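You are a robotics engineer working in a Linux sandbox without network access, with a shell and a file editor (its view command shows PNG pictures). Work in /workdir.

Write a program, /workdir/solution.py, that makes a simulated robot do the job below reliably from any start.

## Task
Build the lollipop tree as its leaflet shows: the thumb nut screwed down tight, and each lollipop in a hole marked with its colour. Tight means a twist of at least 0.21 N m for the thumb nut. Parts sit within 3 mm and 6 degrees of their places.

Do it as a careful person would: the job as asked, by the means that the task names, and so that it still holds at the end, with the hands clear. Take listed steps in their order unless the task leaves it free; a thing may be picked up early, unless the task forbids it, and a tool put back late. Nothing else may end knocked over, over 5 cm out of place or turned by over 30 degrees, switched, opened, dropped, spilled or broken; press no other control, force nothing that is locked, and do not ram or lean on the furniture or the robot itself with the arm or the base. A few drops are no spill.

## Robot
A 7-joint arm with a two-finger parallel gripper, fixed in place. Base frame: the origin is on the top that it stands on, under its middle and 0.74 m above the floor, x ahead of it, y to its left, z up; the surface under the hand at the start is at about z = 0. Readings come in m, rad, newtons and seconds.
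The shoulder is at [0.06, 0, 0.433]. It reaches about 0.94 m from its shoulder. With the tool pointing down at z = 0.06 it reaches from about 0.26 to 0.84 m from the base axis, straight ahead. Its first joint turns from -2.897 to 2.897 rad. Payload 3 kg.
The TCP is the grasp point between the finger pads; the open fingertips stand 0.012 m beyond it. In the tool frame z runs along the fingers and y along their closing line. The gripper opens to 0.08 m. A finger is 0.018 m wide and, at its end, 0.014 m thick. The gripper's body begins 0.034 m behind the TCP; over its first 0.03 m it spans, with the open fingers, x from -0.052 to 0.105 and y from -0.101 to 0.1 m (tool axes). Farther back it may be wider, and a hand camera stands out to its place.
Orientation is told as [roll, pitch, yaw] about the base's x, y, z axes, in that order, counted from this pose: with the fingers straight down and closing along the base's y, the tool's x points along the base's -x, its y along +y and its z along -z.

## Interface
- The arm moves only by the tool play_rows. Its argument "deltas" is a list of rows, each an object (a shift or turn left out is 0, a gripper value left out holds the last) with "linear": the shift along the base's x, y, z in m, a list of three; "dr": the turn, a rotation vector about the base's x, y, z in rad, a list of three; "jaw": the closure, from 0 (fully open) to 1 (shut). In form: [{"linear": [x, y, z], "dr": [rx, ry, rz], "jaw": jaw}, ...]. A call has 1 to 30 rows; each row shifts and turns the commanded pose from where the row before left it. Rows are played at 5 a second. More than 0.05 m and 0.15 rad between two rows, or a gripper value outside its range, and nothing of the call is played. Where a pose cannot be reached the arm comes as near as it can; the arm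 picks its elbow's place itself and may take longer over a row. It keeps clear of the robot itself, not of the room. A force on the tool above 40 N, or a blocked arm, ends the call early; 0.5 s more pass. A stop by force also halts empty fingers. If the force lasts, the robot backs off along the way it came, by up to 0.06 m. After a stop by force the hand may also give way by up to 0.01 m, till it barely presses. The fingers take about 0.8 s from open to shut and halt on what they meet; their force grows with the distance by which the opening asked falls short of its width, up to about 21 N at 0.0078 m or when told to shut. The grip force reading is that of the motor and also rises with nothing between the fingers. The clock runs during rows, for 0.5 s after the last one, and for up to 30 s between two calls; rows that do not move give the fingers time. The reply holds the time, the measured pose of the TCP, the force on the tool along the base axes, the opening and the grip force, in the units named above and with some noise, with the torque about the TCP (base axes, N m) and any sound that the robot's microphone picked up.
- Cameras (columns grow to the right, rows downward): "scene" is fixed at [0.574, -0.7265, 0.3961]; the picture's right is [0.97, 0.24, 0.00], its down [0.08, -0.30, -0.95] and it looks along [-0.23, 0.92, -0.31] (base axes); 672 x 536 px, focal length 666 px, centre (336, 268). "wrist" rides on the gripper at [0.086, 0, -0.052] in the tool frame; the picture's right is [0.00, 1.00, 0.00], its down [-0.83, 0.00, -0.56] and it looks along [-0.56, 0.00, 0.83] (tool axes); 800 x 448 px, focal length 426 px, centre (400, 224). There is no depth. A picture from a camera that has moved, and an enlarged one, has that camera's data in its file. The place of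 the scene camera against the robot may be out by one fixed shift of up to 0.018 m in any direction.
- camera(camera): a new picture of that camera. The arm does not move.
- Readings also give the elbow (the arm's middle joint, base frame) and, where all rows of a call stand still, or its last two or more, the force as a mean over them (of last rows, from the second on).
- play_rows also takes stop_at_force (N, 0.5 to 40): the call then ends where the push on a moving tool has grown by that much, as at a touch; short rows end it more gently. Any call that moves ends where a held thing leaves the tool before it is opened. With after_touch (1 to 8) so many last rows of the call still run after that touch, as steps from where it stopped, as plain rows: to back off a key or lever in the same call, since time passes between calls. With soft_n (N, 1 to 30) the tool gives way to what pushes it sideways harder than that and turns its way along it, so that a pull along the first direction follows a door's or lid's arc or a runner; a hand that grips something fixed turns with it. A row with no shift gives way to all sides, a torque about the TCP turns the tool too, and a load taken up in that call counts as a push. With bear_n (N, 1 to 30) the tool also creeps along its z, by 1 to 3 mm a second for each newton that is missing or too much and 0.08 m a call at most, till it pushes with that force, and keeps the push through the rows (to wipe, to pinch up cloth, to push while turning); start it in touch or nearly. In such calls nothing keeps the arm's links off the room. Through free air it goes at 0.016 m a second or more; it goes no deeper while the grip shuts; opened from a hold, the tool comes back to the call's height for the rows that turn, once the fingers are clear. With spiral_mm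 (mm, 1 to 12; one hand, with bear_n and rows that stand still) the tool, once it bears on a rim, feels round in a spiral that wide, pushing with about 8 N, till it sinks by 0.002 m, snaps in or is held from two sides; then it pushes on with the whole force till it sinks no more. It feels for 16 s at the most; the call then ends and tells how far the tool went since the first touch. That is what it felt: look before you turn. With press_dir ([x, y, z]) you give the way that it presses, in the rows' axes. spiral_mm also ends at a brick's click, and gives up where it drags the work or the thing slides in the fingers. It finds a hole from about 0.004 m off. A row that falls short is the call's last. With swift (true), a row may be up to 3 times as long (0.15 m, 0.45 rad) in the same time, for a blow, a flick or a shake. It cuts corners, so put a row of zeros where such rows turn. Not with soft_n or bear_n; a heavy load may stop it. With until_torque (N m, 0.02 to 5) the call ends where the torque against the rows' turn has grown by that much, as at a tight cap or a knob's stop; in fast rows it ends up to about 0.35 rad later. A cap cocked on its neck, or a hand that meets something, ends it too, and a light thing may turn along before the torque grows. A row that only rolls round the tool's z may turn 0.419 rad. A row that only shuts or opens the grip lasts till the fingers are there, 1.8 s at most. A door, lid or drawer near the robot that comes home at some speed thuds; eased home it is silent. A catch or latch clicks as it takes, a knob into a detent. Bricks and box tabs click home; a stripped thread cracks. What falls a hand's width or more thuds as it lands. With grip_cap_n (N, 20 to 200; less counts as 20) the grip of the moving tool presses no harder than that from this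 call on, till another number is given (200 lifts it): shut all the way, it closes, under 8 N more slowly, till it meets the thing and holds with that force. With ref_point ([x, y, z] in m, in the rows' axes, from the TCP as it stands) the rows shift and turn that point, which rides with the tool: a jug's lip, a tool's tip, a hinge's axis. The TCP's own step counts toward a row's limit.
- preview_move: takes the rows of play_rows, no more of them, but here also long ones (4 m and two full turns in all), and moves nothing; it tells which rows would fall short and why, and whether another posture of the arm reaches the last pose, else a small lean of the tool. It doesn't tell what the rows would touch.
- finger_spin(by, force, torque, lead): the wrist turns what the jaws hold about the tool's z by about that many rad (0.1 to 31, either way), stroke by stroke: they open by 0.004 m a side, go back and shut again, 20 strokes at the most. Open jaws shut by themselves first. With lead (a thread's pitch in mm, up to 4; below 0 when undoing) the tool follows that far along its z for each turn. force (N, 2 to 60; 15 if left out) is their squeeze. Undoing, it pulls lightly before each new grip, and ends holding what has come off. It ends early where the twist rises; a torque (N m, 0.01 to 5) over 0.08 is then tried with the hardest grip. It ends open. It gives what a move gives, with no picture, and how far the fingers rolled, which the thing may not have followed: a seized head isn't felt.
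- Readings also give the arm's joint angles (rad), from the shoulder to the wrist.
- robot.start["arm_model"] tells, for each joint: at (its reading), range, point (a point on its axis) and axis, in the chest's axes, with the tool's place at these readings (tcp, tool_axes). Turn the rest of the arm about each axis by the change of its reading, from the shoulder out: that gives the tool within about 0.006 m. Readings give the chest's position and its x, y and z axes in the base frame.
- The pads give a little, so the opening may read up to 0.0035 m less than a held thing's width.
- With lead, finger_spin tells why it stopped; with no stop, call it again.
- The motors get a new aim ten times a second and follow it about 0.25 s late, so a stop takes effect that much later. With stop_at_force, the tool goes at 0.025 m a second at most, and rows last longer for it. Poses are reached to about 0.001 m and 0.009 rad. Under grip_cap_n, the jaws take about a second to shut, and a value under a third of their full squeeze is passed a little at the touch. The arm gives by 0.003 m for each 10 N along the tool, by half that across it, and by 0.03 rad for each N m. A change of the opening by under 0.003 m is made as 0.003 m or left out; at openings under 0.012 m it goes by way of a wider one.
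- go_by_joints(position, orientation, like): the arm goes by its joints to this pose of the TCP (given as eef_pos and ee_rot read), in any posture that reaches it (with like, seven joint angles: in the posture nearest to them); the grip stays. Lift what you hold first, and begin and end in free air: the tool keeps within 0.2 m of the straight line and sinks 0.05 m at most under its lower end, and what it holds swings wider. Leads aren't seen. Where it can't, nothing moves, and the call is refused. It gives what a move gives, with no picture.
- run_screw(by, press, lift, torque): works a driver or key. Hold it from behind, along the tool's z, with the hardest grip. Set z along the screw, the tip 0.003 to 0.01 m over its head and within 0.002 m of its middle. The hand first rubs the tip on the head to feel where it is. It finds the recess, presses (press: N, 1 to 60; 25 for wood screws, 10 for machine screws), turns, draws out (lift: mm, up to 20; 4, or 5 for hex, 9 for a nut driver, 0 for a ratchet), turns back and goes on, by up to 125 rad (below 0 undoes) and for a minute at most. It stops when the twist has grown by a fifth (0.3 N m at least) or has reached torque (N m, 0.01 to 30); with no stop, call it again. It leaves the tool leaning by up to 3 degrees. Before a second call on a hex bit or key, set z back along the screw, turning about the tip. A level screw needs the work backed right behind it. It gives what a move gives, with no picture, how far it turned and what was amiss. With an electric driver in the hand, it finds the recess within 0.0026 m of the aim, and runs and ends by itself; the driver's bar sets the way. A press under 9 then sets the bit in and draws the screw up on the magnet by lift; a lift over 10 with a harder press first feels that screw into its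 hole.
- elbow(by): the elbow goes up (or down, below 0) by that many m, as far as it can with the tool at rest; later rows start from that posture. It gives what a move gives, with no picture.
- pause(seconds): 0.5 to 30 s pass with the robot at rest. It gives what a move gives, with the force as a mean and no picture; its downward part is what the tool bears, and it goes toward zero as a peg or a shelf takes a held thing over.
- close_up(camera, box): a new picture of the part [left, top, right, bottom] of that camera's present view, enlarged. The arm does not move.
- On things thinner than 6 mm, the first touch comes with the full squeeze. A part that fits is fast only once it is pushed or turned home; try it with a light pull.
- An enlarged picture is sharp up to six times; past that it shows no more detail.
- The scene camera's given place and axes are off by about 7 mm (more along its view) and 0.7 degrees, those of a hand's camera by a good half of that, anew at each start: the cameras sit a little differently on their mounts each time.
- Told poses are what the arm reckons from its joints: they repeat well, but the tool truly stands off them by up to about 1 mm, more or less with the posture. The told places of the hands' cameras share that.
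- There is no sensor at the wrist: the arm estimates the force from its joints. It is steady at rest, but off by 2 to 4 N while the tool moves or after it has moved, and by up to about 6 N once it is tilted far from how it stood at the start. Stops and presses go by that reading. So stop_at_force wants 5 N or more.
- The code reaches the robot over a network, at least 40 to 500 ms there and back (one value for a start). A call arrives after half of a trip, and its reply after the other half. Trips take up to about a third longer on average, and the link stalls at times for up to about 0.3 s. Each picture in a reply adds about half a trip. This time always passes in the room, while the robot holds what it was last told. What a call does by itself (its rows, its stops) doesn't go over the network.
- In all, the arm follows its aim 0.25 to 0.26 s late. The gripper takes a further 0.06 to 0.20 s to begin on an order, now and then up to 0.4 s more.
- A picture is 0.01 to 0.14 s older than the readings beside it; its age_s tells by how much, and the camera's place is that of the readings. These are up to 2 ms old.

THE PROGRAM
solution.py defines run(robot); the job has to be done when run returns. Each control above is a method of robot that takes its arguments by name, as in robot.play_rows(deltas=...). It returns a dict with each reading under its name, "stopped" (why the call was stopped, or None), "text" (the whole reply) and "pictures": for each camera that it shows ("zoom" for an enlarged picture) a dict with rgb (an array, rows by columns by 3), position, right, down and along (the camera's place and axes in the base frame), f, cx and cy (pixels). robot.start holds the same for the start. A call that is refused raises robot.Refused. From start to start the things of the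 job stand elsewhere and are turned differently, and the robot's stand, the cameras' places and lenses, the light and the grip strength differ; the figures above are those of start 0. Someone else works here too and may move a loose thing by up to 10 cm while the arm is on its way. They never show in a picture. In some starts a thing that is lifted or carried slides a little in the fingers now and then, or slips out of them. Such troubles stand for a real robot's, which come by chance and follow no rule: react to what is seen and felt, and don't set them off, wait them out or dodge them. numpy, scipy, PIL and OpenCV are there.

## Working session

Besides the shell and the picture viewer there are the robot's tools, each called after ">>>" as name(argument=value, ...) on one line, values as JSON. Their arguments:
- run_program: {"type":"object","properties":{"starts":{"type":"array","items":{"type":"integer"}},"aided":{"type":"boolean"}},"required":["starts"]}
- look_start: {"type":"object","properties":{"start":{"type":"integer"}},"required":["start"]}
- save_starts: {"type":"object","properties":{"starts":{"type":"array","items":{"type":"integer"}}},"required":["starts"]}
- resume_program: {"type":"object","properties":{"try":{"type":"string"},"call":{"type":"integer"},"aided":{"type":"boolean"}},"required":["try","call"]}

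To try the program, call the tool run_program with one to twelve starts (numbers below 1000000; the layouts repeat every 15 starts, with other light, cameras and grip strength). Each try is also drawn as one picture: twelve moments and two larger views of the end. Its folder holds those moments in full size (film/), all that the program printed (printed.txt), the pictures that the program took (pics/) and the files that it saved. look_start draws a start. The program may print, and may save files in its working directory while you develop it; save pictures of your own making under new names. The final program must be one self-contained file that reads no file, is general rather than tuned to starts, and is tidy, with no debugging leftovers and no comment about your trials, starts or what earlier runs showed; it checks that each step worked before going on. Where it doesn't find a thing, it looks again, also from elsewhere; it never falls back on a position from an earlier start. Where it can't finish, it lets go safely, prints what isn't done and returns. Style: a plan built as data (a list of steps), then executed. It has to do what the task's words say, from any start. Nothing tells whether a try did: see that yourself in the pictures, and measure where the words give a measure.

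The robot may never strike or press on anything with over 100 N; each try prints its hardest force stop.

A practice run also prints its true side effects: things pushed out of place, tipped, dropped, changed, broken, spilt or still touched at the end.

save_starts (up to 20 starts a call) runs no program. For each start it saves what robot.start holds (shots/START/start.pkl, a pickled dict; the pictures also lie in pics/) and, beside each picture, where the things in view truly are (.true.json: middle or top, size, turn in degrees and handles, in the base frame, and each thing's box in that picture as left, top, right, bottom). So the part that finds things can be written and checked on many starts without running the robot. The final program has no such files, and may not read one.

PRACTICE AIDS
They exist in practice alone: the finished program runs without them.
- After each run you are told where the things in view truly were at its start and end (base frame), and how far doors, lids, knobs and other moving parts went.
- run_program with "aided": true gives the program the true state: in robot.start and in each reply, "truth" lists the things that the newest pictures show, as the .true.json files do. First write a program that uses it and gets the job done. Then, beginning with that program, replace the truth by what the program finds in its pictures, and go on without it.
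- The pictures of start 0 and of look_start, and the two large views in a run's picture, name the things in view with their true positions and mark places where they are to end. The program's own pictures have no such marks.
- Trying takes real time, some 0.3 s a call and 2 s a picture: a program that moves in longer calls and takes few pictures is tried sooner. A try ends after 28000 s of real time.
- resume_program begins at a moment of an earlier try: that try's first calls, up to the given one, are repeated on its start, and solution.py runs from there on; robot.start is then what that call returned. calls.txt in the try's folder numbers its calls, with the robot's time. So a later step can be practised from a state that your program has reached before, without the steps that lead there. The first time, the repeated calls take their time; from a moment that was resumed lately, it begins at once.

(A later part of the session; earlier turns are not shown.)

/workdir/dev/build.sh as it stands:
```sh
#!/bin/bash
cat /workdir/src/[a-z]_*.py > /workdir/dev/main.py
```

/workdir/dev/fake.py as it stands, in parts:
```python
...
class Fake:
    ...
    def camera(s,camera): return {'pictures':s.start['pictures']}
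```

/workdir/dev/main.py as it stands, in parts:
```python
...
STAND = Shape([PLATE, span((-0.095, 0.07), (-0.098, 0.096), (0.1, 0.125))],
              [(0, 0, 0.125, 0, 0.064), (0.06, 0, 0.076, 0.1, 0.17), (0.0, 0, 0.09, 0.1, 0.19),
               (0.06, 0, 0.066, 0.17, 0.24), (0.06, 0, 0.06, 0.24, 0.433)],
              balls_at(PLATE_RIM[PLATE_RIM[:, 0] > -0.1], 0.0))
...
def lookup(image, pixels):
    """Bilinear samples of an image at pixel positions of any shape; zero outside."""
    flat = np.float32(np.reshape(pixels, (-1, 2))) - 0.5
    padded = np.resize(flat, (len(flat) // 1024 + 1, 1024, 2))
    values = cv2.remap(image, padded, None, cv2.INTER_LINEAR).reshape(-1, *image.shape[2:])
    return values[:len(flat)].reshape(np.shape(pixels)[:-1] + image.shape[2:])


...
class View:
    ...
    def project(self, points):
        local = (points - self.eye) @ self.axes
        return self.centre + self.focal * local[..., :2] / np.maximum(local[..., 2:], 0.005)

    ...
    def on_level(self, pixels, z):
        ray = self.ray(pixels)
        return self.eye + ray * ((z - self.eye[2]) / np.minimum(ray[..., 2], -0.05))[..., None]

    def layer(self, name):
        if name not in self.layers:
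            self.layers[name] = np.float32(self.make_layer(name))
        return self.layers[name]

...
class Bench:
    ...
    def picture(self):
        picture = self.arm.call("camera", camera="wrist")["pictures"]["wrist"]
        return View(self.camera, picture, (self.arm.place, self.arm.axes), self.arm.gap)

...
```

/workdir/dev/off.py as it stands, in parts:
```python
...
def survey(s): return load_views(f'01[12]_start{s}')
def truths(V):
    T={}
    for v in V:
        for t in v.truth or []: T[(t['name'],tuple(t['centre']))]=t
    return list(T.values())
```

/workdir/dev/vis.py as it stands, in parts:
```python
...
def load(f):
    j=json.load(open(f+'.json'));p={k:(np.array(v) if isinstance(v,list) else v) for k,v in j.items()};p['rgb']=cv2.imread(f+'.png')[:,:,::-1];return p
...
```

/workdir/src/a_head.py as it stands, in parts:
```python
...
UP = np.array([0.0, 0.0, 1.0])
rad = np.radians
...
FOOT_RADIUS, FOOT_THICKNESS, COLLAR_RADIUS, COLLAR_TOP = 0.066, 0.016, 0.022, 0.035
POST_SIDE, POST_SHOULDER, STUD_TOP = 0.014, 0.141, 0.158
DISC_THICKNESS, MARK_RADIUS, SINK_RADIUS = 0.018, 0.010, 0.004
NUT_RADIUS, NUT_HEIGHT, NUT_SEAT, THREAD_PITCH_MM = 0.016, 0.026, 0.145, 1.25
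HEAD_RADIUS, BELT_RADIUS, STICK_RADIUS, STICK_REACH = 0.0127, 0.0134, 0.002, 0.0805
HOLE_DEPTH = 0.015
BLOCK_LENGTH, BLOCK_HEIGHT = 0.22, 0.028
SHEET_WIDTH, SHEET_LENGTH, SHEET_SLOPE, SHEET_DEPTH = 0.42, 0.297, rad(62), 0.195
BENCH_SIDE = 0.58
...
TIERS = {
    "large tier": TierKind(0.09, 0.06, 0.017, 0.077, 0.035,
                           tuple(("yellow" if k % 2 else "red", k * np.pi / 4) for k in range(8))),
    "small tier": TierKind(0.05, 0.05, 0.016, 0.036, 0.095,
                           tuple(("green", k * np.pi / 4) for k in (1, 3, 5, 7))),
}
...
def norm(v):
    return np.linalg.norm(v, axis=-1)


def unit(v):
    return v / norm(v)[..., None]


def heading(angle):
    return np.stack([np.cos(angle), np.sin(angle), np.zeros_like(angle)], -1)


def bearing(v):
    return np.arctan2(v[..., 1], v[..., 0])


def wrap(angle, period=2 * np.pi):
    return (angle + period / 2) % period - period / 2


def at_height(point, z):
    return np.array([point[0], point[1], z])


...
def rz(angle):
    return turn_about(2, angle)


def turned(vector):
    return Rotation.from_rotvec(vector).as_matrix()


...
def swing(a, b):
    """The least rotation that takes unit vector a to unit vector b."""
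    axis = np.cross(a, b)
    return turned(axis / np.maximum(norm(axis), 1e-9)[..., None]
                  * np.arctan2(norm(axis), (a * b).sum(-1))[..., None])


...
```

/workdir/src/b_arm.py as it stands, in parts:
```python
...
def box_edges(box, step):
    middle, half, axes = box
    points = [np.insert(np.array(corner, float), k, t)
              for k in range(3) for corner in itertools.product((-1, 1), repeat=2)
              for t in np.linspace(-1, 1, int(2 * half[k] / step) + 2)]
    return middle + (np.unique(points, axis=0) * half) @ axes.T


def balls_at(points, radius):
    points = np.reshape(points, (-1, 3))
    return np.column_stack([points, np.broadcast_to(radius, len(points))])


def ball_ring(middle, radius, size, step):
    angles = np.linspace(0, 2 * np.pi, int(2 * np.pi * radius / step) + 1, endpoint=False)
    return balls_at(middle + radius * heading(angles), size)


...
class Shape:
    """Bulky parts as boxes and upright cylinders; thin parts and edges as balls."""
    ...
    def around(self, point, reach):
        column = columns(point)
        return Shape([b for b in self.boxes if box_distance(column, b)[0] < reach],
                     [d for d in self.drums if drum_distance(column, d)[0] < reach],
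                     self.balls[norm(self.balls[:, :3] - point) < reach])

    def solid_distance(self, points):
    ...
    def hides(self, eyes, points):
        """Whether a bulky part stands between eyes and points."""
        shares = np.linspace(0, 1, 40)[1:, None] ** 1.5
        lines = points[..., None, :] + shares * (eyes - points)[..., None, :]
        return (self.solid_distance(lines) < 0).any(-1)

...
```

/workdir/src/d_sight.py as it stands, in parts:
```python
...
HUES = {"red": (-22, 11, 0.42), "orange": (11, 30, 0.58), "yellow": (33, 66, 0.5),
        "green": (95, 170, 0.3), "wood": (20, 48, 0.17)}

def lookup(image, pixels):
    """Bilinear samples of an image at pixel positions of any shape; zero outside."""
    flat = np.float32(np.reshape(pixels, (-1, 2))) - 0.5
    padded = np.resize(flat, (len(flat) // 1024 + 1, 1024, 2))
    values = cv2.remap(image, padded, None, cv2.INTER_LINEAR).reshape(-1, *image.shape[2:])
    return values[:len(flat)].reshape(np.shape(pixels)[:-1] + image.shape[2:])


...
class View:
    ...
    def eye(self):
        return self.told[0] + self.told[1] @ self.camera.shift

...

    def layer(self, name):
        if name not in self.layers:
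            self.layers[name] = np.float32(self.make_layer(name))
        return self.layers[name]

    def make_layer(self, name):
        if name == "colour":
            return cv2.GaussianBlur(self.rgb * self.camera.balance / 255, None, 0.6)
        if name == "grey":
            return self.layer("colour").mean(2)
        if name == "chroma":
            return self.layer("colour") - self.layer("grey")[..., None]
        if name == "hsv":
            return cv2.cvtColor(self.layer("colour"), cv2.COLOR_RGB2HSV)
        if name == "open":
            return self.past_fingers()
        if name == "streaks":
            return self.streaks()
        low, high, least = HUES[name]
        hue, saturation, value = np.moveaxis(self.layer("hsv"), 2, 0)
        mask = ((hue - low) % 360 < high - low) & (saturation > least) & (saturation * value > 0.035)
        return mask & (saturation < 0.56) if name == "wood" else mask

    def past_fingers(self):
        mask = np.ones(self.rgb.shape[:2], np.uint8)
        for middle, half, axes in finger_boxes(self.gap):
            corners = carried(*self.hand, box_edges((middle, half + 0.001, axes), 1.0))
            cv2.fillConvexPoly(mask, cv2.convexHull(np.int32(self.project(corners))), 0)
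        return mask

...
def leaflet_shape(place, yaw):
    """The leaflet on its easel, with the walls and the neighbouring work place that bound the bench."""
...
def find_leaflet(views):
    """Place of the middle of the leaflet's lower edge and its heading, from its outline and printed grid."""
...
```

View /workdir/dev/t.png

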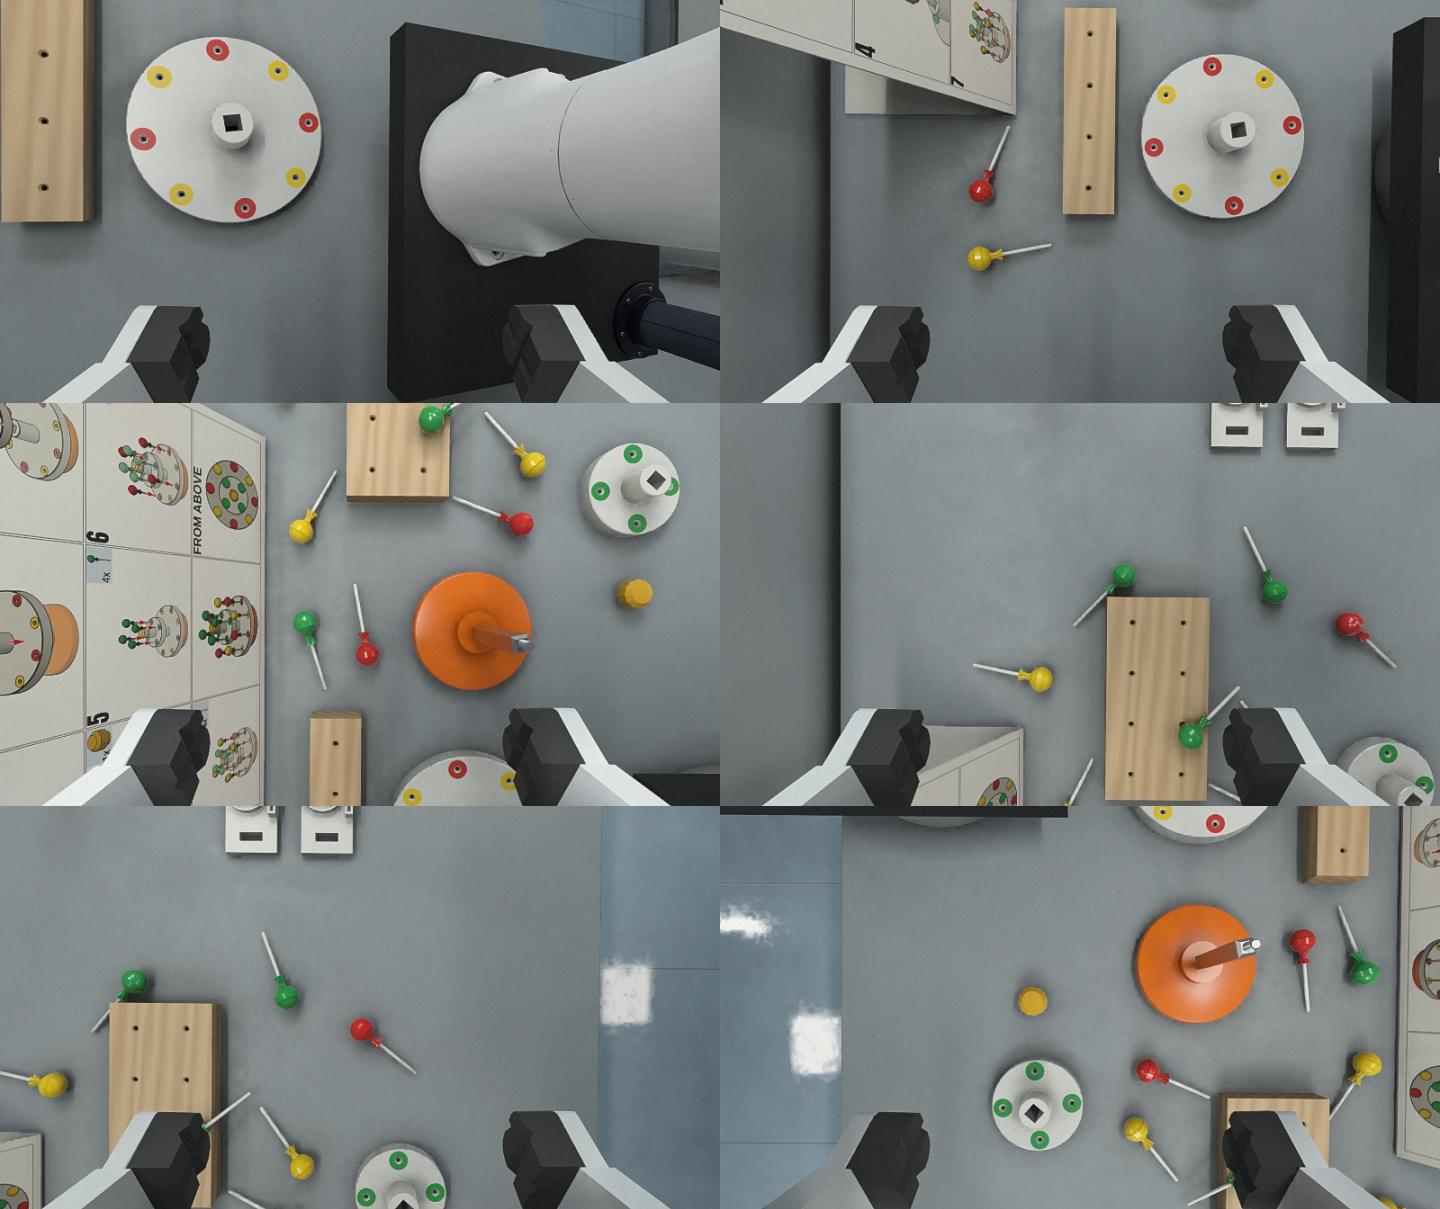

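```bash
cd /workdir; cat > /tmp/c.py <<'E'
import sys; sys.path.insert(0,'/workdir/dev')
from off import *
np.set_printoptions(precision=2,suppress=True,linewidth=220)
def stat(x):
    x=np.vstack(x) if x else np.zeros((1,3)); x[:,0]=(x[:,0]+60)%360-60
    p=np.percentile(x,[5,50,95],axis=0); return 'h%3.0f %3.0f %3.0f s%.2f %.2f v%.2f'%(*p[:,0],p[0,1],p[1,1],p[1,2])
for s in range(15):
    cam,V=survey(s);T=truths(V);S={k:[] for k in('nut','foot','red','yellow','green','wood')}
    for v in V[6:]:
        hsv=v.layer('hsv');op=v.layer('open')
        def get(P):
            px=v.project(P);return lookup(hsv,px)[lookup(op,px)>.99]
        for t in T:
            c=np.array(t['centre'])
            if 'nut' in t['name']: S['nut'].append(get(ball_ring(at_height(c,.02),.006,0,.003)[:,:3]))
            if 'foot' in t['name']: S['foot'].append(get(ball_ring(at_height(c,.014),.05,0,.01)[:,:3]))
        for n,(lo,hi) in dict(red=(-25,12),yellow=(35,70),green=(90,175)).items():
            m=np.uint8(((hsv[...,0]-lo)%360<hi-lo)&(hsv[...,1]>(.55 if n=='yellow' else .35)))
            m=cv2.erode(m,cv2.getStructuringElement(2,(13,13)))>0
            P=v.on_level(np.argwhere(m)[:,::-1]+.5,.013);C=np.array([t['centre'] for t in T if t['name']==n+' lollipop'])
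            near=np.abs(norm(P[:,None]-C)-.0335).min(1)<.012
            S[n].append(hsv[m][near])
        m=cv2.erode(np.uint8((hsv[...,0]>15)&(hsv[...,0]<50)&(hsv[...,1]>.15)&(hsv[...,1]<.58)),np.ones((31,31)))>0
        S['wood'].append(hsv[m][::20])
    print('%2d'%s,' | '.join(k[0]+' '+stat(S[k]) for k in S))
E
python /tmp/c.py
```

```text
 0 n h 35  38  41 s0.45 0.60 v0.75 | f h 15  21  22 s0.11 0.80 v0.65 | r h  0   1   2 s0.51 0.74 v0.56 | y h 45  46  47 s0.70 0.83 v0.68 | g h131 133 134 s0.53 0.62 v0.46 | w h 30  32  33 s0.35 0.37 v0.68
 1 n h 39  40  41 s0.64 0.74 v0.69 | f h 16  21  23 s0.50 0.82 v0.64 | r h  0   2   3 s0.58 0.75 v0.53 | y h 45  47  48 s0.67 0.83 v0.66 | g h128 132 135 s0.46 0.62 v0.34 | w h 29  32  34 s0.35 0.38 v0.58
 2 n h 36  38  39 s0.49 0.62 v0.78 | f h 15  21  22 s0.46 0.81 v0.72 | r h  0   1   2 s0.54 0.74 v0.61 | y h 45  46  47 s0.75 0.85 v0.66 | g h130 133 135 s0.54 0.63 v0.42 | w h 29  31  33 s0.35 0.37 v0.60
 3 n h 38  39  40 s0.67 0.75 v0.62 | f h 15  20  22 s0.48 0.78 v0.71 | r h  1   2   3 s0.58 0.77 v0.55 | y h 45  46  47 s0.72 0.86 v0.61 | g h130 132 134 s0.54 0.65 v0.36 | w h 29  31  33 s0.36 0.38 v0.58
 4 n h 39  40  40 s0.66 0.73 v0.70 | f h 16  21  23 s0.53 0.81 v0.74 | r h  1   1   2 s0.54 0.75 v0.59 | y h 45  46  47 s0.66 0.84 v0.72 | g h129 133 135 s0.43 0.62 v0.44 | w h 30  32  33 s0.35 0.37 v0.62
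 5 n h 39  40  41 s0.60 0.74 v0.77 | f h 17  20  22 s0.52 0.77 v0.74 | r h  1   2   3 s0.52 0.74 v0.59 | y h 45  47  48 s0.79 0.85 v0.65 | g h130 132 134 s0.54 0.63 v0.46 | w h 30  32  33 s0.35 0.38 v0.62
 6 n h 38  39  40 s0.62 0.73 v0.66 | f h 16  21  23 s0.43 0.81 v0.72 | r h  1   2   4 s0.52 0.77 v0.56 | y h 45  46  47 s0.68 0.85 v0.62 | g h127 132 133 s0.56 0.62 v0.43 | w h 30  32  33 s0.36 0.38 v0.61
 7 n h 39  40  41 s0.64 0.69 v0.93 | f h 16  21  23 s0.49 0.79 v0.91 | r h  0   2   3 s0.58 0.73 v0.73 | y h 45  47  48 s0.70 0.82 v0.82 | g h129 132 134 s0.51 0.61 v0.55 | w h 30  32  33 s0.33 0.36 v0.78
 8 n h 35  39  41 s0.44 0.61 v0.83 | f h 17  21  23 s0.49 0.79 v0.81 | r h  0   1   2 s0.53 0.74 v0.58 | y h 46  47  48 s0.68 0.82 v0.73 | g h129 132 133 s0.43 0.60 v0.49 | w h 30  32  34 s0.35 0.37 v0.66
 9 n h 37  41  42 s0.55 0.65 v0.97 | f h 15  21  22 s0.31 0.80 v0.96 | r h  1   2   3 s0.59 0.76 v0.78 | y h 45  46  47 s0.81 0.86 v0.79 | g h129 131 133 s0.50 0.61 v0.52 | w h 30  32  32 s0.35 0.38 v0.84
10 n h 39  40  41 s0.66 0.73 v0.62 | f h 14  21  23 s0.36 0.81 v0.72 | r h  1   2   3 s0.57 0.75 v0.55 | y h 46  47  48 s0.70 0.83 v0.62 | g h129 132 134 s0.50 0.63 v0.45 | w h 30  32  34 s0.35 0.38 v0.60
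11 n h 37  41  41 s0.50 0.78 v0.80 | f h 20  22  23 s0.20 0.81 v0.83 | r h  1   2   2 s0.60 0.77 v0.70 | y h 46  47  48 s0.66 0.85 v0.80 | g h128 132 134 s0.45 0.62 v0.50 | w h 29  31  32 s0.33 0.35 v0.73
12 n h 39  40  40 s0.67 0.74 v0.66 | f h 15  21  23 s0.34 0.81 v0.75 | r h  1   2   3 s0.57 0.75 v0.62 | y h 45  46  47 s0.69 0.84 v0.65 | g h130 133 134 s0.48 0.63 v0.37 | w h 30  32  33 s0.36 0.38 v0.60
13 n h 36  39  40 s0.51 0.68 v0.74 | f h 16  21  23 s0.38 0.81 v0.72 | r h  1   2   2 s0.59 0.75 v0.52 | y h 45  46  48 s0.69 0.86 v0.67 | g h130 132 133 s0.58 0.63 v0.42 | w h 30  31  33 s0.36 0.38 v0.64
14 n h 38  39  41 s0.25 0.66 v0.68 | f h 17  22  23 s0.45 0.77 v0.94 | r h  1   2   3 s0.52 0.72 v0.66 | y h 45  47  48 s0.67 0.82 v0.75 | g h129 132 134 s0.53 0.60 v0.52 | w h 31  33  34 s0.34 0.37 v0.64
```

```bash
cd /workdir; python - <<'E'
p='src/d_sight.py';s=open(p).read()
a=s.index('HUES =');b=s.index('def lookup')
s=s[:a]+'''COLOURS = {  # range of hue in degrees, range of saturation
    "red": (-20, 10, 0.4, 1), "orange": (11, 28, 0.4, 1), "wood": (26, 39, 0.22, 0.52), "amber": (34, 43, 0.45, 1),
    "yellow": (37, 64, 0.52, 1), "green": (100, 165, 0.32, 1), "any orange": (5, 32, 0.2, 1),
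}


'''+s[b:]
a=s.index('        low, high, least = HUES');b=s.index('    def past_fingers')
s=s[:a]+'''        if name.startswith("not "):
            return 1 - self.layer(name[4:])
        low, high, least, most = COLOURS[name]
        hue, saturation, value = np.moveaxis(self.layer("hsv"), 2, 0)
        return (((hue - low) % 360 < high - low) & (saturation > least) & (saturation <= most)
                & (saturation * value > 0.035))

'''+s[b:]
s=s.replace('''        if name == "chroma":
            return self.layer("colour") - self.layer("grey")[..., None]
''','''        if name == "white":
            return np.log(self.layer("colour").min(2) + 0.05)
''')
s=s.replace('''    def layer(self, name):''','''    def at(self, name, pixels):
        return lookup(self.layer(name), pixels)

    def shows(self, points):
        return (self.depth(points) > 0.02) & (self.at("open", self.project(points)) > 0.99)

    def layer(self, name):''')
open(p,'w').write(s)
E
cat > src/e_things.py <<'E'


# ---------------------------------------------------------------- the things

def circle(radius, z=0.0, count=32):
    return radius * heading(np.linspace(0, 2 * np.pi, count, endpoint=False)) + z * UP


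@dataclass(eq=False)
class Thing:
    """A rigid thing: its pose, the convex patches of colour that it shows, and the room that it takes."""
    name: str
    place: np.ndarray
    axes: np.ndarray

    @property
    def yaw(self):
        return bearing(self.axes[:, 0])

    def world(self, points):
        return self.place + points @ self.axes.T

    def moved(self, place, axes):
        """The thing after a change of frame."""
        return replace(self, place=place + axes @ self.place, axes=axes @ self.axes)

    def seen_from(self, place, axes):
        return self.moved(-place @ axes, axes.T)

    def drum(self, radius, bottom, top):
        return self.place[0], self.place[1], radius, self.place[2] + bottom, self.place[2] + top


class Foot(Thing):
    def patches(self, view):
        return [("orange", self.world(np.vstack([circle(FOOT_RADIUS, z, 48) for z in (0.001, FOOT_THICKNESS - 0.004)])))]

    def shape(self):
        return Shape(drums=[self.drum(FOOT_RADIUS, 0, FOOT_THICKNESS), self.drum(COLLAR_RADIUS, 0, COLLAR_TOP),
                            self.drum(0.01, 0, STUD_TOP)],
                     balls=np.vstack([ball_ring(self.place + (FOOT_THICKNESS - 0.003) * UP, FOOT_RADIUS - 0.003, 0.003, 0.012),
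                                      balls_at(self.place + np.arange(0.04, STUD_TOP, 0.014)[:, None] * UP, 0.01)]))


class Tier(Thing):
    @property
    def kind(self):
        return TIERS[self.name]

    def holes(self):
        return [(colour, self.world(self.kind.ring * heading(angle) + DISC_THICKNESS * UP))
                for colour, angle in self.kind.marks]

    def patches(self, view):
        return [(colour, hole + circle(MARK_RADIUS, count=20) @ self.axes.T) for colour, hole in self.holes()]

    def disc_balls(self):
        size = DISC_THICKNESS / 4
        return np.vstack([ball_ring(z * UP, self.kind.radius - size, size * 1.3, 0.012) for z in (size, 3 * size)])

    def shape(self):
        kind, rim = self.kind, self.disc_balls()
        return Shape(drums=[self.drum(kind.radius, 0, DISC_THICKNESS), self.drum(kind.hub, 0, kind.height)],
                     balls=np.vstack([balls_at(self.world(rim[:, :3]), rim[:, 3]),
                                      ball_ring(self.place + (kind.height - 0.003) * UP, kind.hub - 0.003, 0.004, 0.01)]))


class Nut(Thing):
    def patches(self, view):
        rings = ((0.011, 0), (NUT_RADIUS - 0.0005, 0.008), (NUT_RADIUS - 0.0005, 0.02), (0.011, NUT_HEIGHT))
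        return [("amber", self.world(np.vstack([circle(*ring) for ring in rings])))]

    def shape(self):
        return Shape(drums=[self.drum(NUT_RADIUS, 0, NUT_HEIGHT)],
                     balls=ball_ring(self.place + (NUT_HEIGHT - 0.006) * UP, NUT_RADIUS - 0.007, 0.007, 0.01))


class Block(Thing):
    @property
    def box(self):
        half = np.array([BLOCK_LENGTH, BLOCK_WIDTHS[self.name], BLOCK_HEIGHT]) / 2
        return self.place + half[2] * UP, half, self.axes

    def patches(self, view):
        return [("wood", box_edges(self.box, 1.0))]

    def shape(self):
        edged = Shape.edged(self.box)
        return Shape(edged.boxes, balls=edged.balls[edged.balls[:, 2] > 0.01])


class Lollipop(Thing):
    """Named by its colour; its place is the head's middle and its z runs down the stick."""

    @property
    def stick(self):
        return self.axes[:, 2]

    @property
    def tip(self):
        return self.place + STICK_REACH * self.stick

    def pointing(self, stick):
        return replace(self, axes=swing(self.stick, stick) @ self.axes)

    def patches(self, view):
        sight = self.place - view.eye
        shrink = 1 - (HEAD_RADIUS / norm(sight)) ** 2
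        rim = circle(HEAD_RADIUS * np.sqrt(max(shrink, 0))) @ swing(view.axes[:, 2], unit(sight)).__matmul__(view.axes).T
        return [(self.name, view.eye + shrink * sight + rim)]

    def shape(self):
        along = np.concatenate([[0, 0.021], np.linspace(0.031, STICK_REACH - STICK_RADIUS, 7)])
        return Shape(balls=balls_at(self.place + along[:, None] * self.stick, [BELT_RADIUS, 0.007] + [STICK_RADIUS] * 7))


# ---------------------------------------------------------------- fitting things to their outlines

FLAT, FLAT_TURNING, FREE = (0, 1), (0, 1, 5), (0, 1, 2)


def outline(view, points, count=32):
    """Points round the outline of a convex patch, and the outward direction of each in the picture."""
    pixels = view.project(points)
    corners = cv2.convexHull(np.float32(pixels), returnPoints=False).ravel()
    corners = np.append(corners, corners[0])
    sides = np.diff(pixels[corners], axis=0)
    walked = np.concatenate([[0], np.cumsum(norm(sides) + 1e-9)])
    where = np.interp((np.arange(count) + 0.5) / count * walked[-1], walked, np.arange(len(walked)))
    k, share = where.astype(int), (where % 1)[:, None]
    return (points[corners[k]] * (1 - share) + points[corners[k + 1]] * share,
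            unit(sides[k] @ [[0, -1], [1, 0]] + 1e-12))


def edge_offsets(view, thing, reach):
    """Where the thing's outline should be, the pixels it moves per metre, and how far off it is (nan: not there)."""
    found = [np.zeros((0, 7))]
    for colour, points in thing.patches(view):
        if view.depth(points).min() < 0.02:
            continue
        points, normals = outline(view, points, 16 if isinstance(thing, Tier) else 40)
        pixels, depths = view.project(points), view.depth(points)
        width = max(1.5, reach * view.focal / depths.mean())
        step = max(0.5, width / 16)
        offsets = step * np.arange(-int(width / step) - 4, int(width / step) + 5)
        line = pixels[:, None] + offsets[:, None] * normals[:, None]
        covered = np.cumsum(view.at(colour, line), 1)
        inner, outer = covered[:, 4:-4] - covered[:, :-8], covered[:, 8:] - covered[:, 4:-4]
        rows, best = np.arange(len(line)), ((inner - outer) / 4 - 0.2 * np.abs(offsets[4:-4]) / width).argmax(1)
        inner, outer = inner[rows, best], outer[rows, best]
        edge = offsets[4:-4][best] + step * (inner + outer - 3.5)
        edge[inner - outer < 2.4] = np.nan
        local = np.column_stack([normals * view.focal, -((pixels - view.centre) * normals).sum(1)])
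        visible = view.at("open", line[:, ::2]).min(1) > 0.99
        found.append(np.column_stack([points, local @ view.axes.T / depths[:, None], edge])[visible])
    found = np.vstack(found)
    return found[:, :3], found[:, 3:6], found[:, 6]


def robust_solve(matrix, offsets, scales, priors):
    """Least squares that ignores offsets far beyond their scale; the priors say how large the unknowns may be."""
    solution = np.zeros(len(priors))
    for widen in (4, 3, 2, 1.5, 1, 1):
        weights = np.maximum(0, 1 - ((offsets - matrix @ solution) / (widen * scales)) ** 2) ** 2
        weighted = matrix.T * weights / (0.4 * scales) ** 2
        solution = np.linalg.solve(weighted @ matrix + np.diag(np.asarray(priors) ** -2.0), weighted @ offsets)
    return solution


def edge_equations(view, thing, reach):
    points, slopes, offsets = edge_offsets(view, thing, reach)
    points, slopes, offsets = (a[np.isfinite(offsets)] for a in (points, slopes, offsets))
    return (np.hstack([slopes, np.cross(points - thing.place, slopes)]), offsets,
            np.maximum(1.2, 0.5 * reach * norm(slopes)), points)


def nudged(thing, freedoms, amounts):
    change = np.zeros(6)
    change[list(freedoms)] = amounts
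    return replace(thing, place=thing.place + change[:3], axes=turned(change[3:]) @ thing.axes)


def fit(thing, views, freedoms, reaches=(0.006, 0.004, 0.002, 0.0012)):
    """The thing moved, in the given freedoms, onto its outline in the views."""
    for reach in reaches:
        matrix, offsets, scales, _ = map(np.concatenate, zip(*(edge_equations(v, thing, reach) for v in views)))
        priors = np.array([reach] * 3 + [15 * reach] * 3)[list(freedoms)]
        thing = nudged(thing, freedoms, robust_solve(matrix[:, freedoms], offsets, scales, priors))
    return thing


def support(thing, view, room=None, reach=0.0015):
    """How many points of the thing's outline a view confirms, and how many it ought to show."""
    points, _, offsets = edge_offsets(view, thing, reach)
    if room is not None and len(points):
        offsets = offsets[~room.hides(view.eye, points)]
    return np.array([np.isfinite(offsets).sum(), len(offsets)])


def calibrate(camera, things, views):
    """Finds the camera's errors of mounting from things that stood still; returns the things refitted."""
    for reach in (0.006, 0.004, 0.002, 0.0015):
        starts = np.cumsum([6 + 3 * len(views)] + [len(freedoms) for _, freedoms in things])
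        blocks, all_offsets, all_scales = [], [], []
        for (j, view), (k, (thing, freedoms)) in itertools.product(enumerate(views), enumerate(things)):
            matrix, offsets, scales, points = edge_equations(view, thing, reach)
            block, slopes = np.zeros((len(offsets), starts[-1])), matrix[:, :3]
            block[:, :3] = -slopes @ view.told[1]
            block[:, 3:6] = -np.cross(points - view.eye, slopes) @ view.told[1]
            block[:, 6 + 3 * j:9 + 3 * j] = -slopes
            block[:, starts[k]:starts[k + 1]] = matrix[:, freedoms]
            blocks.append(block)
            all_offsets.append(offsets)
            all_scales.append(scales)
        priors = [0.004] * 3 + [0.008] * 3 + [0.0003] * 3 * len(views) + [0.1] * (starts[-1] - starts[0])
        change = robust_solve(np.vstack(blocks), np.concatenate(all_offsets), np.concatenate(all_scales), priors)
        camera.shift, camera.turn = camera.shift + change[:3], turned(change[3:6]) @ camera.turn
        things = [(nudged(thing, freedoms, change[starts[k]:starts[k + 1]]), freedoms)
                  for k, (thing, freedoms) in enumerate(things)]
    calibrate.view_shifts = change[6:starts[0]].reshape(-1, 3)
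    return [thing for thing, _ in things]
E
cat > src/f_find.py <<'E'


# ---------------------------------------------------------------- finding things

CELL = 0.003


class TopView:
    """The bench as seen from above, put together from several views."""

    def __init__(self, views, leaflet, fixtures):
        self.views, (self.origin, self.yaw), self.maps = views, leaflet, {}
        across, ahead = np.meshgrid(np.arange(-BENCH_SIDE, BENCH_SIDE, CELL), np.arange(-0.68, SHEET_DEPTH, CELL))
        self.cells = self.origin + np.stack([across, ahead, 0 * ahead], -1) @ rz(self.yaw).T
        coarse, self.weights = self.cells[::8, ::8] + 0.02 * UP, []
        for view in views:
            clear = np.float32(~fixtures.hides(view.eye, coarse)) * (0.4 / norm(coarse - view.eye)) ** 3
            self.weights.append(cv2.resize(clear, self.cells.shape[1::-1]) * view.shows(self.cells))

    def map(self, colour, z):
        """From 1 where all views show the colour at that height to -1 where none does; 0 where unseen."""
        if (colour, z) not in self.maps:
            votes = sum(weight * (2 * view.at(colour, view.project(self.cells + z * UP)) - 1)
                        for view, weight in zip(self.views, self.weights))
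            self.maps[colour, z] = np.float32(votes / (sum(self.weights) + 0.03))
        return self.maps[colour, z]

    def match(self, patterns, z, size, angles):
        """The best place and axes for patterns (colour, signed distance from its patches), and its score."""
        span_ = CELL * np.arange(-int(size / CELL), int(size / CELL) + 1)
        points, best = np.stack(np.meshgrid(span_, span_, [0]), -1)[:, :, 0], (-1,)
        for angle in angles:
            total = 0
            for colour, distance in patterns:
                gaps = distance(points @ rz(angle))
                inside, border = gaps < -0.001, (gaps > 0.002) & (gaps < 0.008)
                kernel = np.float32(inside / inside.sum() - border / border.sum())
                total = total + cv2.filter2D(self.map(colour, z), -1, kernel, borderType=cv2.BORDER_CONSTANT)
            cell = np.unravel_index(total.argmax(), total.shape)
            if total[cell] / 2 / len(patterns) > best[0]:
                best = total[cell] / 2 / len(patterns), self.cells[cell], rz(self.yaw + angle)
        return best


def find_foot(top):
    score, place, axes = top.match([("orange", lambda p: norm(p) - FOOT_RADIUS)], 0.012, FOOT_RADIUS + 0.01, [0.0])
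    find_foot.score = score
    return fit(Foot("foot", place, axes), top.views, FLAT) if score > 0.4 else None


def find_tier(top, name):
    kind = TIERS[name]

    def marks(colour):
        middles = kind.ring * heading(np.array([angle for c, angle in kind.marks if c == colour]))
        return colour, lambda p: np.abs(norm(p[..., None, :] - middles).min(-1) - 0.007) - 0.004

    score, place, axes = top.match([marks(c) for c in sorted(dict(kind.marks))], DISC_THICKNESS, kind.ring + 0.02,
                                   np.arange(0, np.pi / 2, 0.004 / kind.ring))
    find_tier.score = score
    return fit(Tier(name, place, axes), top.views, FLAT_TURNING) if score > 0.3 else None


def find_block(top, name):
    half = np.array([BLOCK_LENGTH / 2, BLOCK_WIDTHS[name] / 2, 1])
    score, place, axes = top.match([("wood", lambda p: (np.abs(p) - half).max(-1))], BLOCK_HEIGHT, 0.135,
                                   rad(np.arange(0, 180, 3)))
    find_block.score = score
    return fit(Block(name, place, axes), top.views, FLAT_TURNING, (0.01, 0.006, 0.003, 0.0015)) if score > 0.5 else None


def round_blobs(view, colour):
    """Middles and radii, in pixels, of the round parts of a colour's patches."""
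    mask = np.uint8(view.layer(colour))
    outlines = [c for c in cv2.findContours(mask, cv2.RETR_EXTERNAL, cv2.CHAIN_APPROX_SIMPLE)[0] if len(c) > 6]
    depth = cv2.distanceTransform(cv2.drawContours(mask, outlines, -1, 1, -1), cv2.DIST_L2, 5)
    blobs = []
    while depth.max() > 4 and len(blobs) < 30:
        _, radius, _, middle = cv2.minMaxLoc(depth)
        blobs.append((np.array(middle) + 0.5, radius))
        cv2.circle(depth, middle, int(1.5 * radius), 0, -1)
    return blobs


def ball_votes(views, colour, places, radius):
    """For each view and place, how well a ball shows there (1 at best), or nan where it is out of the picture."""
    ring, votes = circle(1.0, count=12)[:, :2], []
    for view in views:
        pixels = view.project(places)[:, None]
        size = (radius * view.focal / np.maximum(view.depth(places), 0.02))[:, None, None]
        inside, outside = (view.at(colour, pixels + share * size * ring).mean(1) for share in (0.75, 1.4))
        votes.append(np.where(view.shows(places), inside - outside, np.nan))
    return np.array(votes)


def find_balls(views, colour, radius, room, heights):
    """Middles of balls of a colour, the surest first."""
    found = []
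    for view in views:
        for pixel, size in round_blobs(view, colour):
            places = view.on_level(pixel, heights)
            ratio = size * view.depth(places) / (radius * view.focal)
            places = places[(ratio > 0.72) & (ratio < 1.25) & (room.solid_distance(places) > radius - 0.006)]
            if len(places):
                votes = ball_votes(views, colour, places, radius)
                total = np.nansum(np.maximum(votes - 0.3, -0.15), 0) - 2 * places[:, 2]
                found.append((total.max(), places[total.argmax()]))
    kept = []
    for total, place in sorted(found, key=lambda f: -f[0]):
        if total > 0.25 and all(norm(place - other) > 1.5 * radius for other in kept):
            kept.append(place)
    return kept


def confirmed(thing, views, room, share=0.5):
    """Whether the views that ought to show the thing do so."""
    counts = sum(support(thing, view, room) for view in views)
    return counts[0] >= max(14, share * counts[1])


def middle_hue(place, views, radius):
    hues = [view.at("hsv", view.project(place + circle(radius, count=12)))
            for view in views if view.shows(place)] + [np.zeros((0, 3))]
    hues = np.vstack(hues)
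    hues = hues[(hues[:, 1] > 0.5) & (np.abs(hues[:, 0] - 45) < 15), 0]
    return np.median(hues) if len(hues) else 0.0


def find_nut(views, room):
    for place in find_balls(views, "amber", NUT_RADIUS, room, np.array([0.015, 0.015 + BLOCK_HEIGHT])):
        nut = fit(Nut("nut", place - 0.015 * UP, np.eye(3)), views, FLAT)
        if confirmed(nut, views, room) and middle_hue(place, views, 0.006) < 43:
            return nut
    return None


def stick_votes(view, lollipop, sticks):
    """For each direction, how well the view shows a wrapper's twist and then a white stick that way."""
    along = np.concatenate([[0.017, 0.022], np.linspace(0.031, STICK_REACH - 0.002, 12), STICK_REACH + np.array([0.003, 0.006])])
    points = lollipop.place + along[:, None] * sticks[:, None]
    pixels = view.project(points)
    run = pixels[:, -1] - pixels[:, 0]
    scale = view.focal / np.maximum(view.depth(points), 0.02)
    side = (unit(run + 1e-9) @ [[0, 1], [-1, 0]])[:, None] * scale[..., None]
    white = [view.at("white", pixels + across * side) for across in (-0.0036, -0.0008, 0.0008, 0.0036)]
    ridge = np.tanh(((white[1] + white[2]) / 2 - np.maximum(white[0], white[3])) / 0.2).clip(-0.2)
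    twist = view.at(lollipop.name, pixels[:, :2]) - 0.5
    past_head = norm(pixels - view.project(lollipop.place)) > (HEAD_RADIUS + 0.002) * scale
    counts = past_head & (view.at("open", pixels) > 0.99)
    votes = np.hstack([2 * twist, ridge[:, 2:-2] - 0.15, -0.5 * ridge[:, -2:].clip(0)])
    return (votes * counts).sum(1) / 14


def directions(count):
    k = np.arange(count) + 0.5
    z = 1 - 2 * k / count
    return np.sqrt(1 - z * z)[:, None] * heading(k * np.pi * (3 - np.sqrt(5))) + z[:, None] * UP


def find_stick(lollipop, views, room):
    """The lollipop with its stick turned as the views show it, and how clearly they do."""
    views = [view for view in views if view.shows(lollipop.place)]
    room = room.around(lollipop.place, 0.1)

    def score(sticks):
        tips = lollipop.place + STICK_REACH * sticks
        inside = room.solid_distance(lollipop.place + np.array([0.03, 0.05])[:, None] * sticks[:, None]).min(1)
        resting = np.exp(-((tips[:, 2] - STICK_RADIUS) / 0.002) ** 2)
        return (sum(stick_votes(view, lollipop, sticks) for view in views) + 0.1 * resting
                - (tips[:, 2] < -0.001) - 0.5 * (inside < -0.002))

    drop = np.clip((lollipop.place[2] - STICK_RADIUS) / STICK_REACH, -1, 1)
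    sticks = np.vstack([directions(3000), circle(np.sqrt(1 - drop ** 2), -drop, 240)])
    for keep, spread in ((10, 0.025), (4, 0.01), (2, 0.004)):
        sticks = sticks[np.argsort(-score(sticks))[:keep]]
        sticks = unit(np.vstack([sticks, *(sticks + size * spread * offset for size in (0.5, 1.2) for offset in directions(14))]))
    scores = score(sticks)
    return lollipop.pointing(sticks[scores.argmax()]), scores.max() / max(1, len(views))


def find_lollipops(views, room, known=()):
    found = []
    for colour in ("red", "yellow", "green"):
        for place in find_balls(views, colour, HEAD_RADIUS, room, np.arange(HEAD_RADIUS, 0.2, 0.004)):
            head = fit(Lollipop(colour, place, np.eye(3)), views, FREE if place[2] > 0.02 else FLAT)
            if (all(norm(head.place - other.place) > 0.02 for other in [*found, *known])
                    and confirmed(head, views, room) and (colour != "yellow" or middle_hue(head.place, views, 0.005) > 43)):
                head, clearness = find_stick(head, views, room)
                head.clearness = clearness
                found.append(head)
    return found
E
sed -i 's/^BLOCK_LENGTH, BLOCK_HEIGHT = 0.22, 0.028/BLOCK_LENGTH, BLOCK_HEIGHT, BLOCK_WIDTHS = 0.22, 0.028, {"wide block": 0.11, "long block": 0.055}/; s/TierKind(0.05, 0.05, 0.016, 0.036, 0.095/TierKind(0.05, 0.05, 0.016, 0.037, 0.095/' src/a_head.py
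python - <<'E'
p='/workdir/src/e_things.py';s=open(p).read()
s=s.replace("swing(view.axes[:, 2], unit(sight)).__matmul__(view.axes).T","(swing(view.axes[:, 2], unit(sight)) @ view.axes).T")
open(p,'w').write(s)
E
dev/build.sh
cat > /tmp/d1.py <<'E'
import sys; sys.path.insert(0,'/workdir/dev')
from off import *
import os
np.set_printoptions(precision=1,suppress=True,linewidth=220)
def leaflet(s,V):
    f=f'/tmp/leaf{s}.pkl'
    if not os.path.exists(f): pickle.dump(find_leaflet(V[1:6]),open(f,'wb'))
    return pickle.load(open(f,'rb'))
if __name__=='__main__':
  for s in map(int,sys.argv[1:]):
    cam,V=survey(s);T=truths(V);L=leaflet(s,V);fx=leaflet_shape(*L)+STAND;V=V[1:]
    t0=time.time();top=TopView(V,L,fx);t1=time.time()
    foot=find_foot(top);sc=[find_foot.score];tiers=[];blocks=[]
    for n in TIERS: tiers.append(find_tier(top,n));sc.append(find_tier.score)
    for n in BLOCK_WIDTHS: blocks.append(find_block(top,n));sc.append(find_block.score)
    t2=time.time()
    things=[x for x in [foot]+tiers+blocks if x]
    room=sum((x.shape() for x in things),fx)
    nut=find_nut(V,room);P=find_lollipops(V,room);t3=time.time()
    def err(x,name):
        t=[t for t in T if name in t['name']][0];return '%s %.1f'%((x.place[:2]-t['centre'][:2])*1e3,np.degrees(wrap(x.yaw-rad(t['yaw']),np.pi/2))) if x else 'MISSING'
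    print(s,'time %.1f %.1f %.1f'%(t1-t0,t2-t1,t3-t2),np.array(sc)*100,'foot',err(foot,'foot'),'tiers',err(tiers[0],'large'),err(tiers[1],'small'),'nut',err(nut,'nut'),len(P))
    e=[min(norm(p.place+.0335*p.stick-t['centre']) for t in T if t['name']==p.name+' lollipop')*1e3 for p in P]
    print('   err',np.array(e),'clear',np.array([p.clearness*10 for p in P]))
E
python /tmp/d1.py 0 1 2 3 4 5 6 7 8 9 10 11 12 13 14
```

```text
0 time 0.2 2.9 2.1 [88.8 70.2 37.9 68.  82. ] foot [-1.9  0.2] -0.6 tiers [0.5 0. ] -0.8 [-2.6 -0.4] 0.7 nut [-3.6 -1.1] -29.0 12
   err [3.3 3.1 5.4 1.9 2.  4.4 3.  8.9 4.9 4.5 2.5 6.4] clear [4.1 4.6 2.3 2.6 3.9 3.6 3.7 1.4 6.1 4.9 1.2 4.7]
1 time 0.2 2.9 2.1 [77.7 58.5 36.7 68.3 76.7] foot [-0.3 -0.9] -10.9 tiers [-1.6  4.8] -0.2 [-1.1  7.6] 0.0 nut [0.1 5.9] -22.0 12
   err [ 7.1  8.   8.5  6.9  7.4  5.   7.7  6.4 10.5  6.7  4.7  7.2] clear [6.1 5.3 5.5 5.8 7.4 6.1 5.7 5.1 3.6 3.  5.7 5.9]
2 time 0.2 2.9 2.0 [85.2 55.6 44.2 69.7 73.6] foot [-1.9 -1.2] 1.6 tiers [-2.5  1.5] -1.1 [0.1 2.8] -0.7 nut [4.8 2.5] -31.0 7
   err [ 9.8  4.7  2.1  2.8  6.6  3.3 14.7] clear [3.5 3.  4.3 4.3 3.1 1.9 1.2]
3 time 0.3 3.2 2.1 [68.8 65.6 33.9 62.8 61.5] foot [ 0.9 -7.1] 10.5 tiers [3.3 3.9] 0.1 [2.5 3. ] -0.1 nut [4.7 3.6] 15.0 3
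   err [14.9 11.1  4.8] clear [2.4 2.4 3.4]
4 time 0.3 3.3 2.1 [76.9 42.8 35.6 69.3 70.4] foot [ 1.7 -3.2] -0.6 tiers [-0.7 -1.2] -0.3 [ 0.4 -1.1] -0.9 nut [0.1 3.9] 42.0 6
   err [8.6 5.1 6.9 5.2 6.2 8.3] clear [2.5 3.3 5.2 2.  4.  7.5]
5 time 0.3 3.3 2.0 [75.5 51.  41.5 61.8 64.6] foot [-6.5  4. ] 8.0 tiers [-7.5  5.2] -0.1 [ 5.4 -2. ] -0.6 nut [-7.7  4.5] -17.0 3
   err [13.   8.5  6.4] clear [1.8 4.6 3.8]
6 time 0.3 3.3 2.7 [72.9 45.5 39.1 62.9 61.1] foot [ 4.1 -1. ] 1.8 tiers [ 4.5 -1. ] 0.5 [ 1.3 -2.5] 0.3 nut [ 3.3 -2.9] 37.0 11
   err [ 5.4  4.4 12.7  6.9  8.6  3.1  6.7  7.1  8.8  8.3  7.6] clear [2.5 4.1 2.4 2.2 2.8 2.4 4.6 3.4 2.9 3.9 3. ]
7 time 0.3 3.3 3.1 [85.2 55.2 42.2 69.2 71.4] foot [-0.5  1.2] -7.2 tiers [1.5 2.1] -0.4 [-1.7  1.7] 0.4 nut [ 0.  -3.2] 25.0 15
   err [  3.5   1.6   7.   12.1 188.8   1.3   5.7   4.6   3.  317.3 243.9   3.9   5.5   2.4   7.2] clear [ 7.2  6.2  3.7  3.9 -0.7  7.   5.9  7.1  5.4 -0.4 -0.4  7.5  7.6  5.   5.7]
8 time 0.3 3.3 2.8 [90.9 73.7 64.2 70.3 82.2] foot [ 1.1 -1.9] 4.1 tiers [ 1.2 -1.2] 0.5 [ 1.1 -0.8] 0.4 nut [ 1.3 -0.7] 13.0 12
   err [3.6 2.1 1.4 1.5 3.4 1.3 0.9 1.2 1.7 0.8 1.3 1.5] clear [5.5 8.2 8.4 7.7 7.6 7.2 7.1 5.3 6.5 5.6 7.5 7.2]
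9 time 0.2 2.7 2.2 [81.7 68.  44.2 65.3 67.1] foot [-2.1  3.2] 8.2 tiers [-1.8  3. ] 0.0 [ 0.6 -1.8] 0.9 nut [ 0.6 -1.8] -24.0 12
   err [ 3.4  4.3  5.3  2.1 19.8  7.5  4.6  4.4  3.1  9.6 26.3  4.1] clear [2.9 3.6 3.4 5.3 3.9 4.  5.9 6.7 1.  3.5 4.8 7.7]
10 time 0.2 2.7 2.3 [88.5 50.9 49.4 70.6 70.5] foot [ 5.2 -1. ] 3.0 tiers [-3.8 -0.1] 0.7 [ 4.6 -1.1] 0.7 nut [2.3 0.1] -34.0 14
   err [ 5.6  5.8  7.1 14.6 14.2  4.3 14.3  3.7  3.5  5.5 10.4  2.7 17.6 24.1] clear [2.5 5.  3.5 0.5 1.8 1.6 3.1 2.6 5.7 5.  5.1 3.4 4.7 3.1]
11 time 0.2 3.2 1.6 [69.8 64.5 33.8 59.  63.5] foot [-0.4 -9.3] -10.3 tiers [ 0.4 -9.5] -0.3 [-2.  6.] 0.7 nut MISSING 1
   err [10.5] clear [4.8]
12 time 0.2 3.1 2.7 [91.3 77.5 54.5 74.5 66.9] foot [-0.3  1.9] 5.0 tiers [-0.5  1. ] -0.2 [-1.2  1.4] 0.0 nut [0. 1.] -11.0 12
   err [1.6 2.9 6.2 1.8 1.8 3.1 3.8 1.3 1.6 3.9 3.9 1.7] clear [7.1 7.5 7.8 7.8 5.5 4.8 8.  8.4 7.4 7.1 5.6 5.8]
13 time 0.2 2.9 2.3 [74.5 52.3 35.4 67.8 66.7] foot [-7.9  0.1] 1.5 tiers [-4.7 -2.8] 0.5 [-5.9 -2. ] 0.7 nut MISSING 6
   err [15.6  4.9 24.5 12.4  6.8 43.1] clear [5.5 3.5 3.3 3.1 3.5 3.2]
14 time 0.2 2.0 1.0 [77.  50.2 38.2 62.4 64.4] foot [ 2.5 -5.1] -20.6 tiers [ 3.5 -4.1] 0.4 [-2.2  4.3] 0.5 nut MISSING 4
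   err [14.4 13.6  5.1 33.4] clear [4.7 5.7 4.7 1.9]
```

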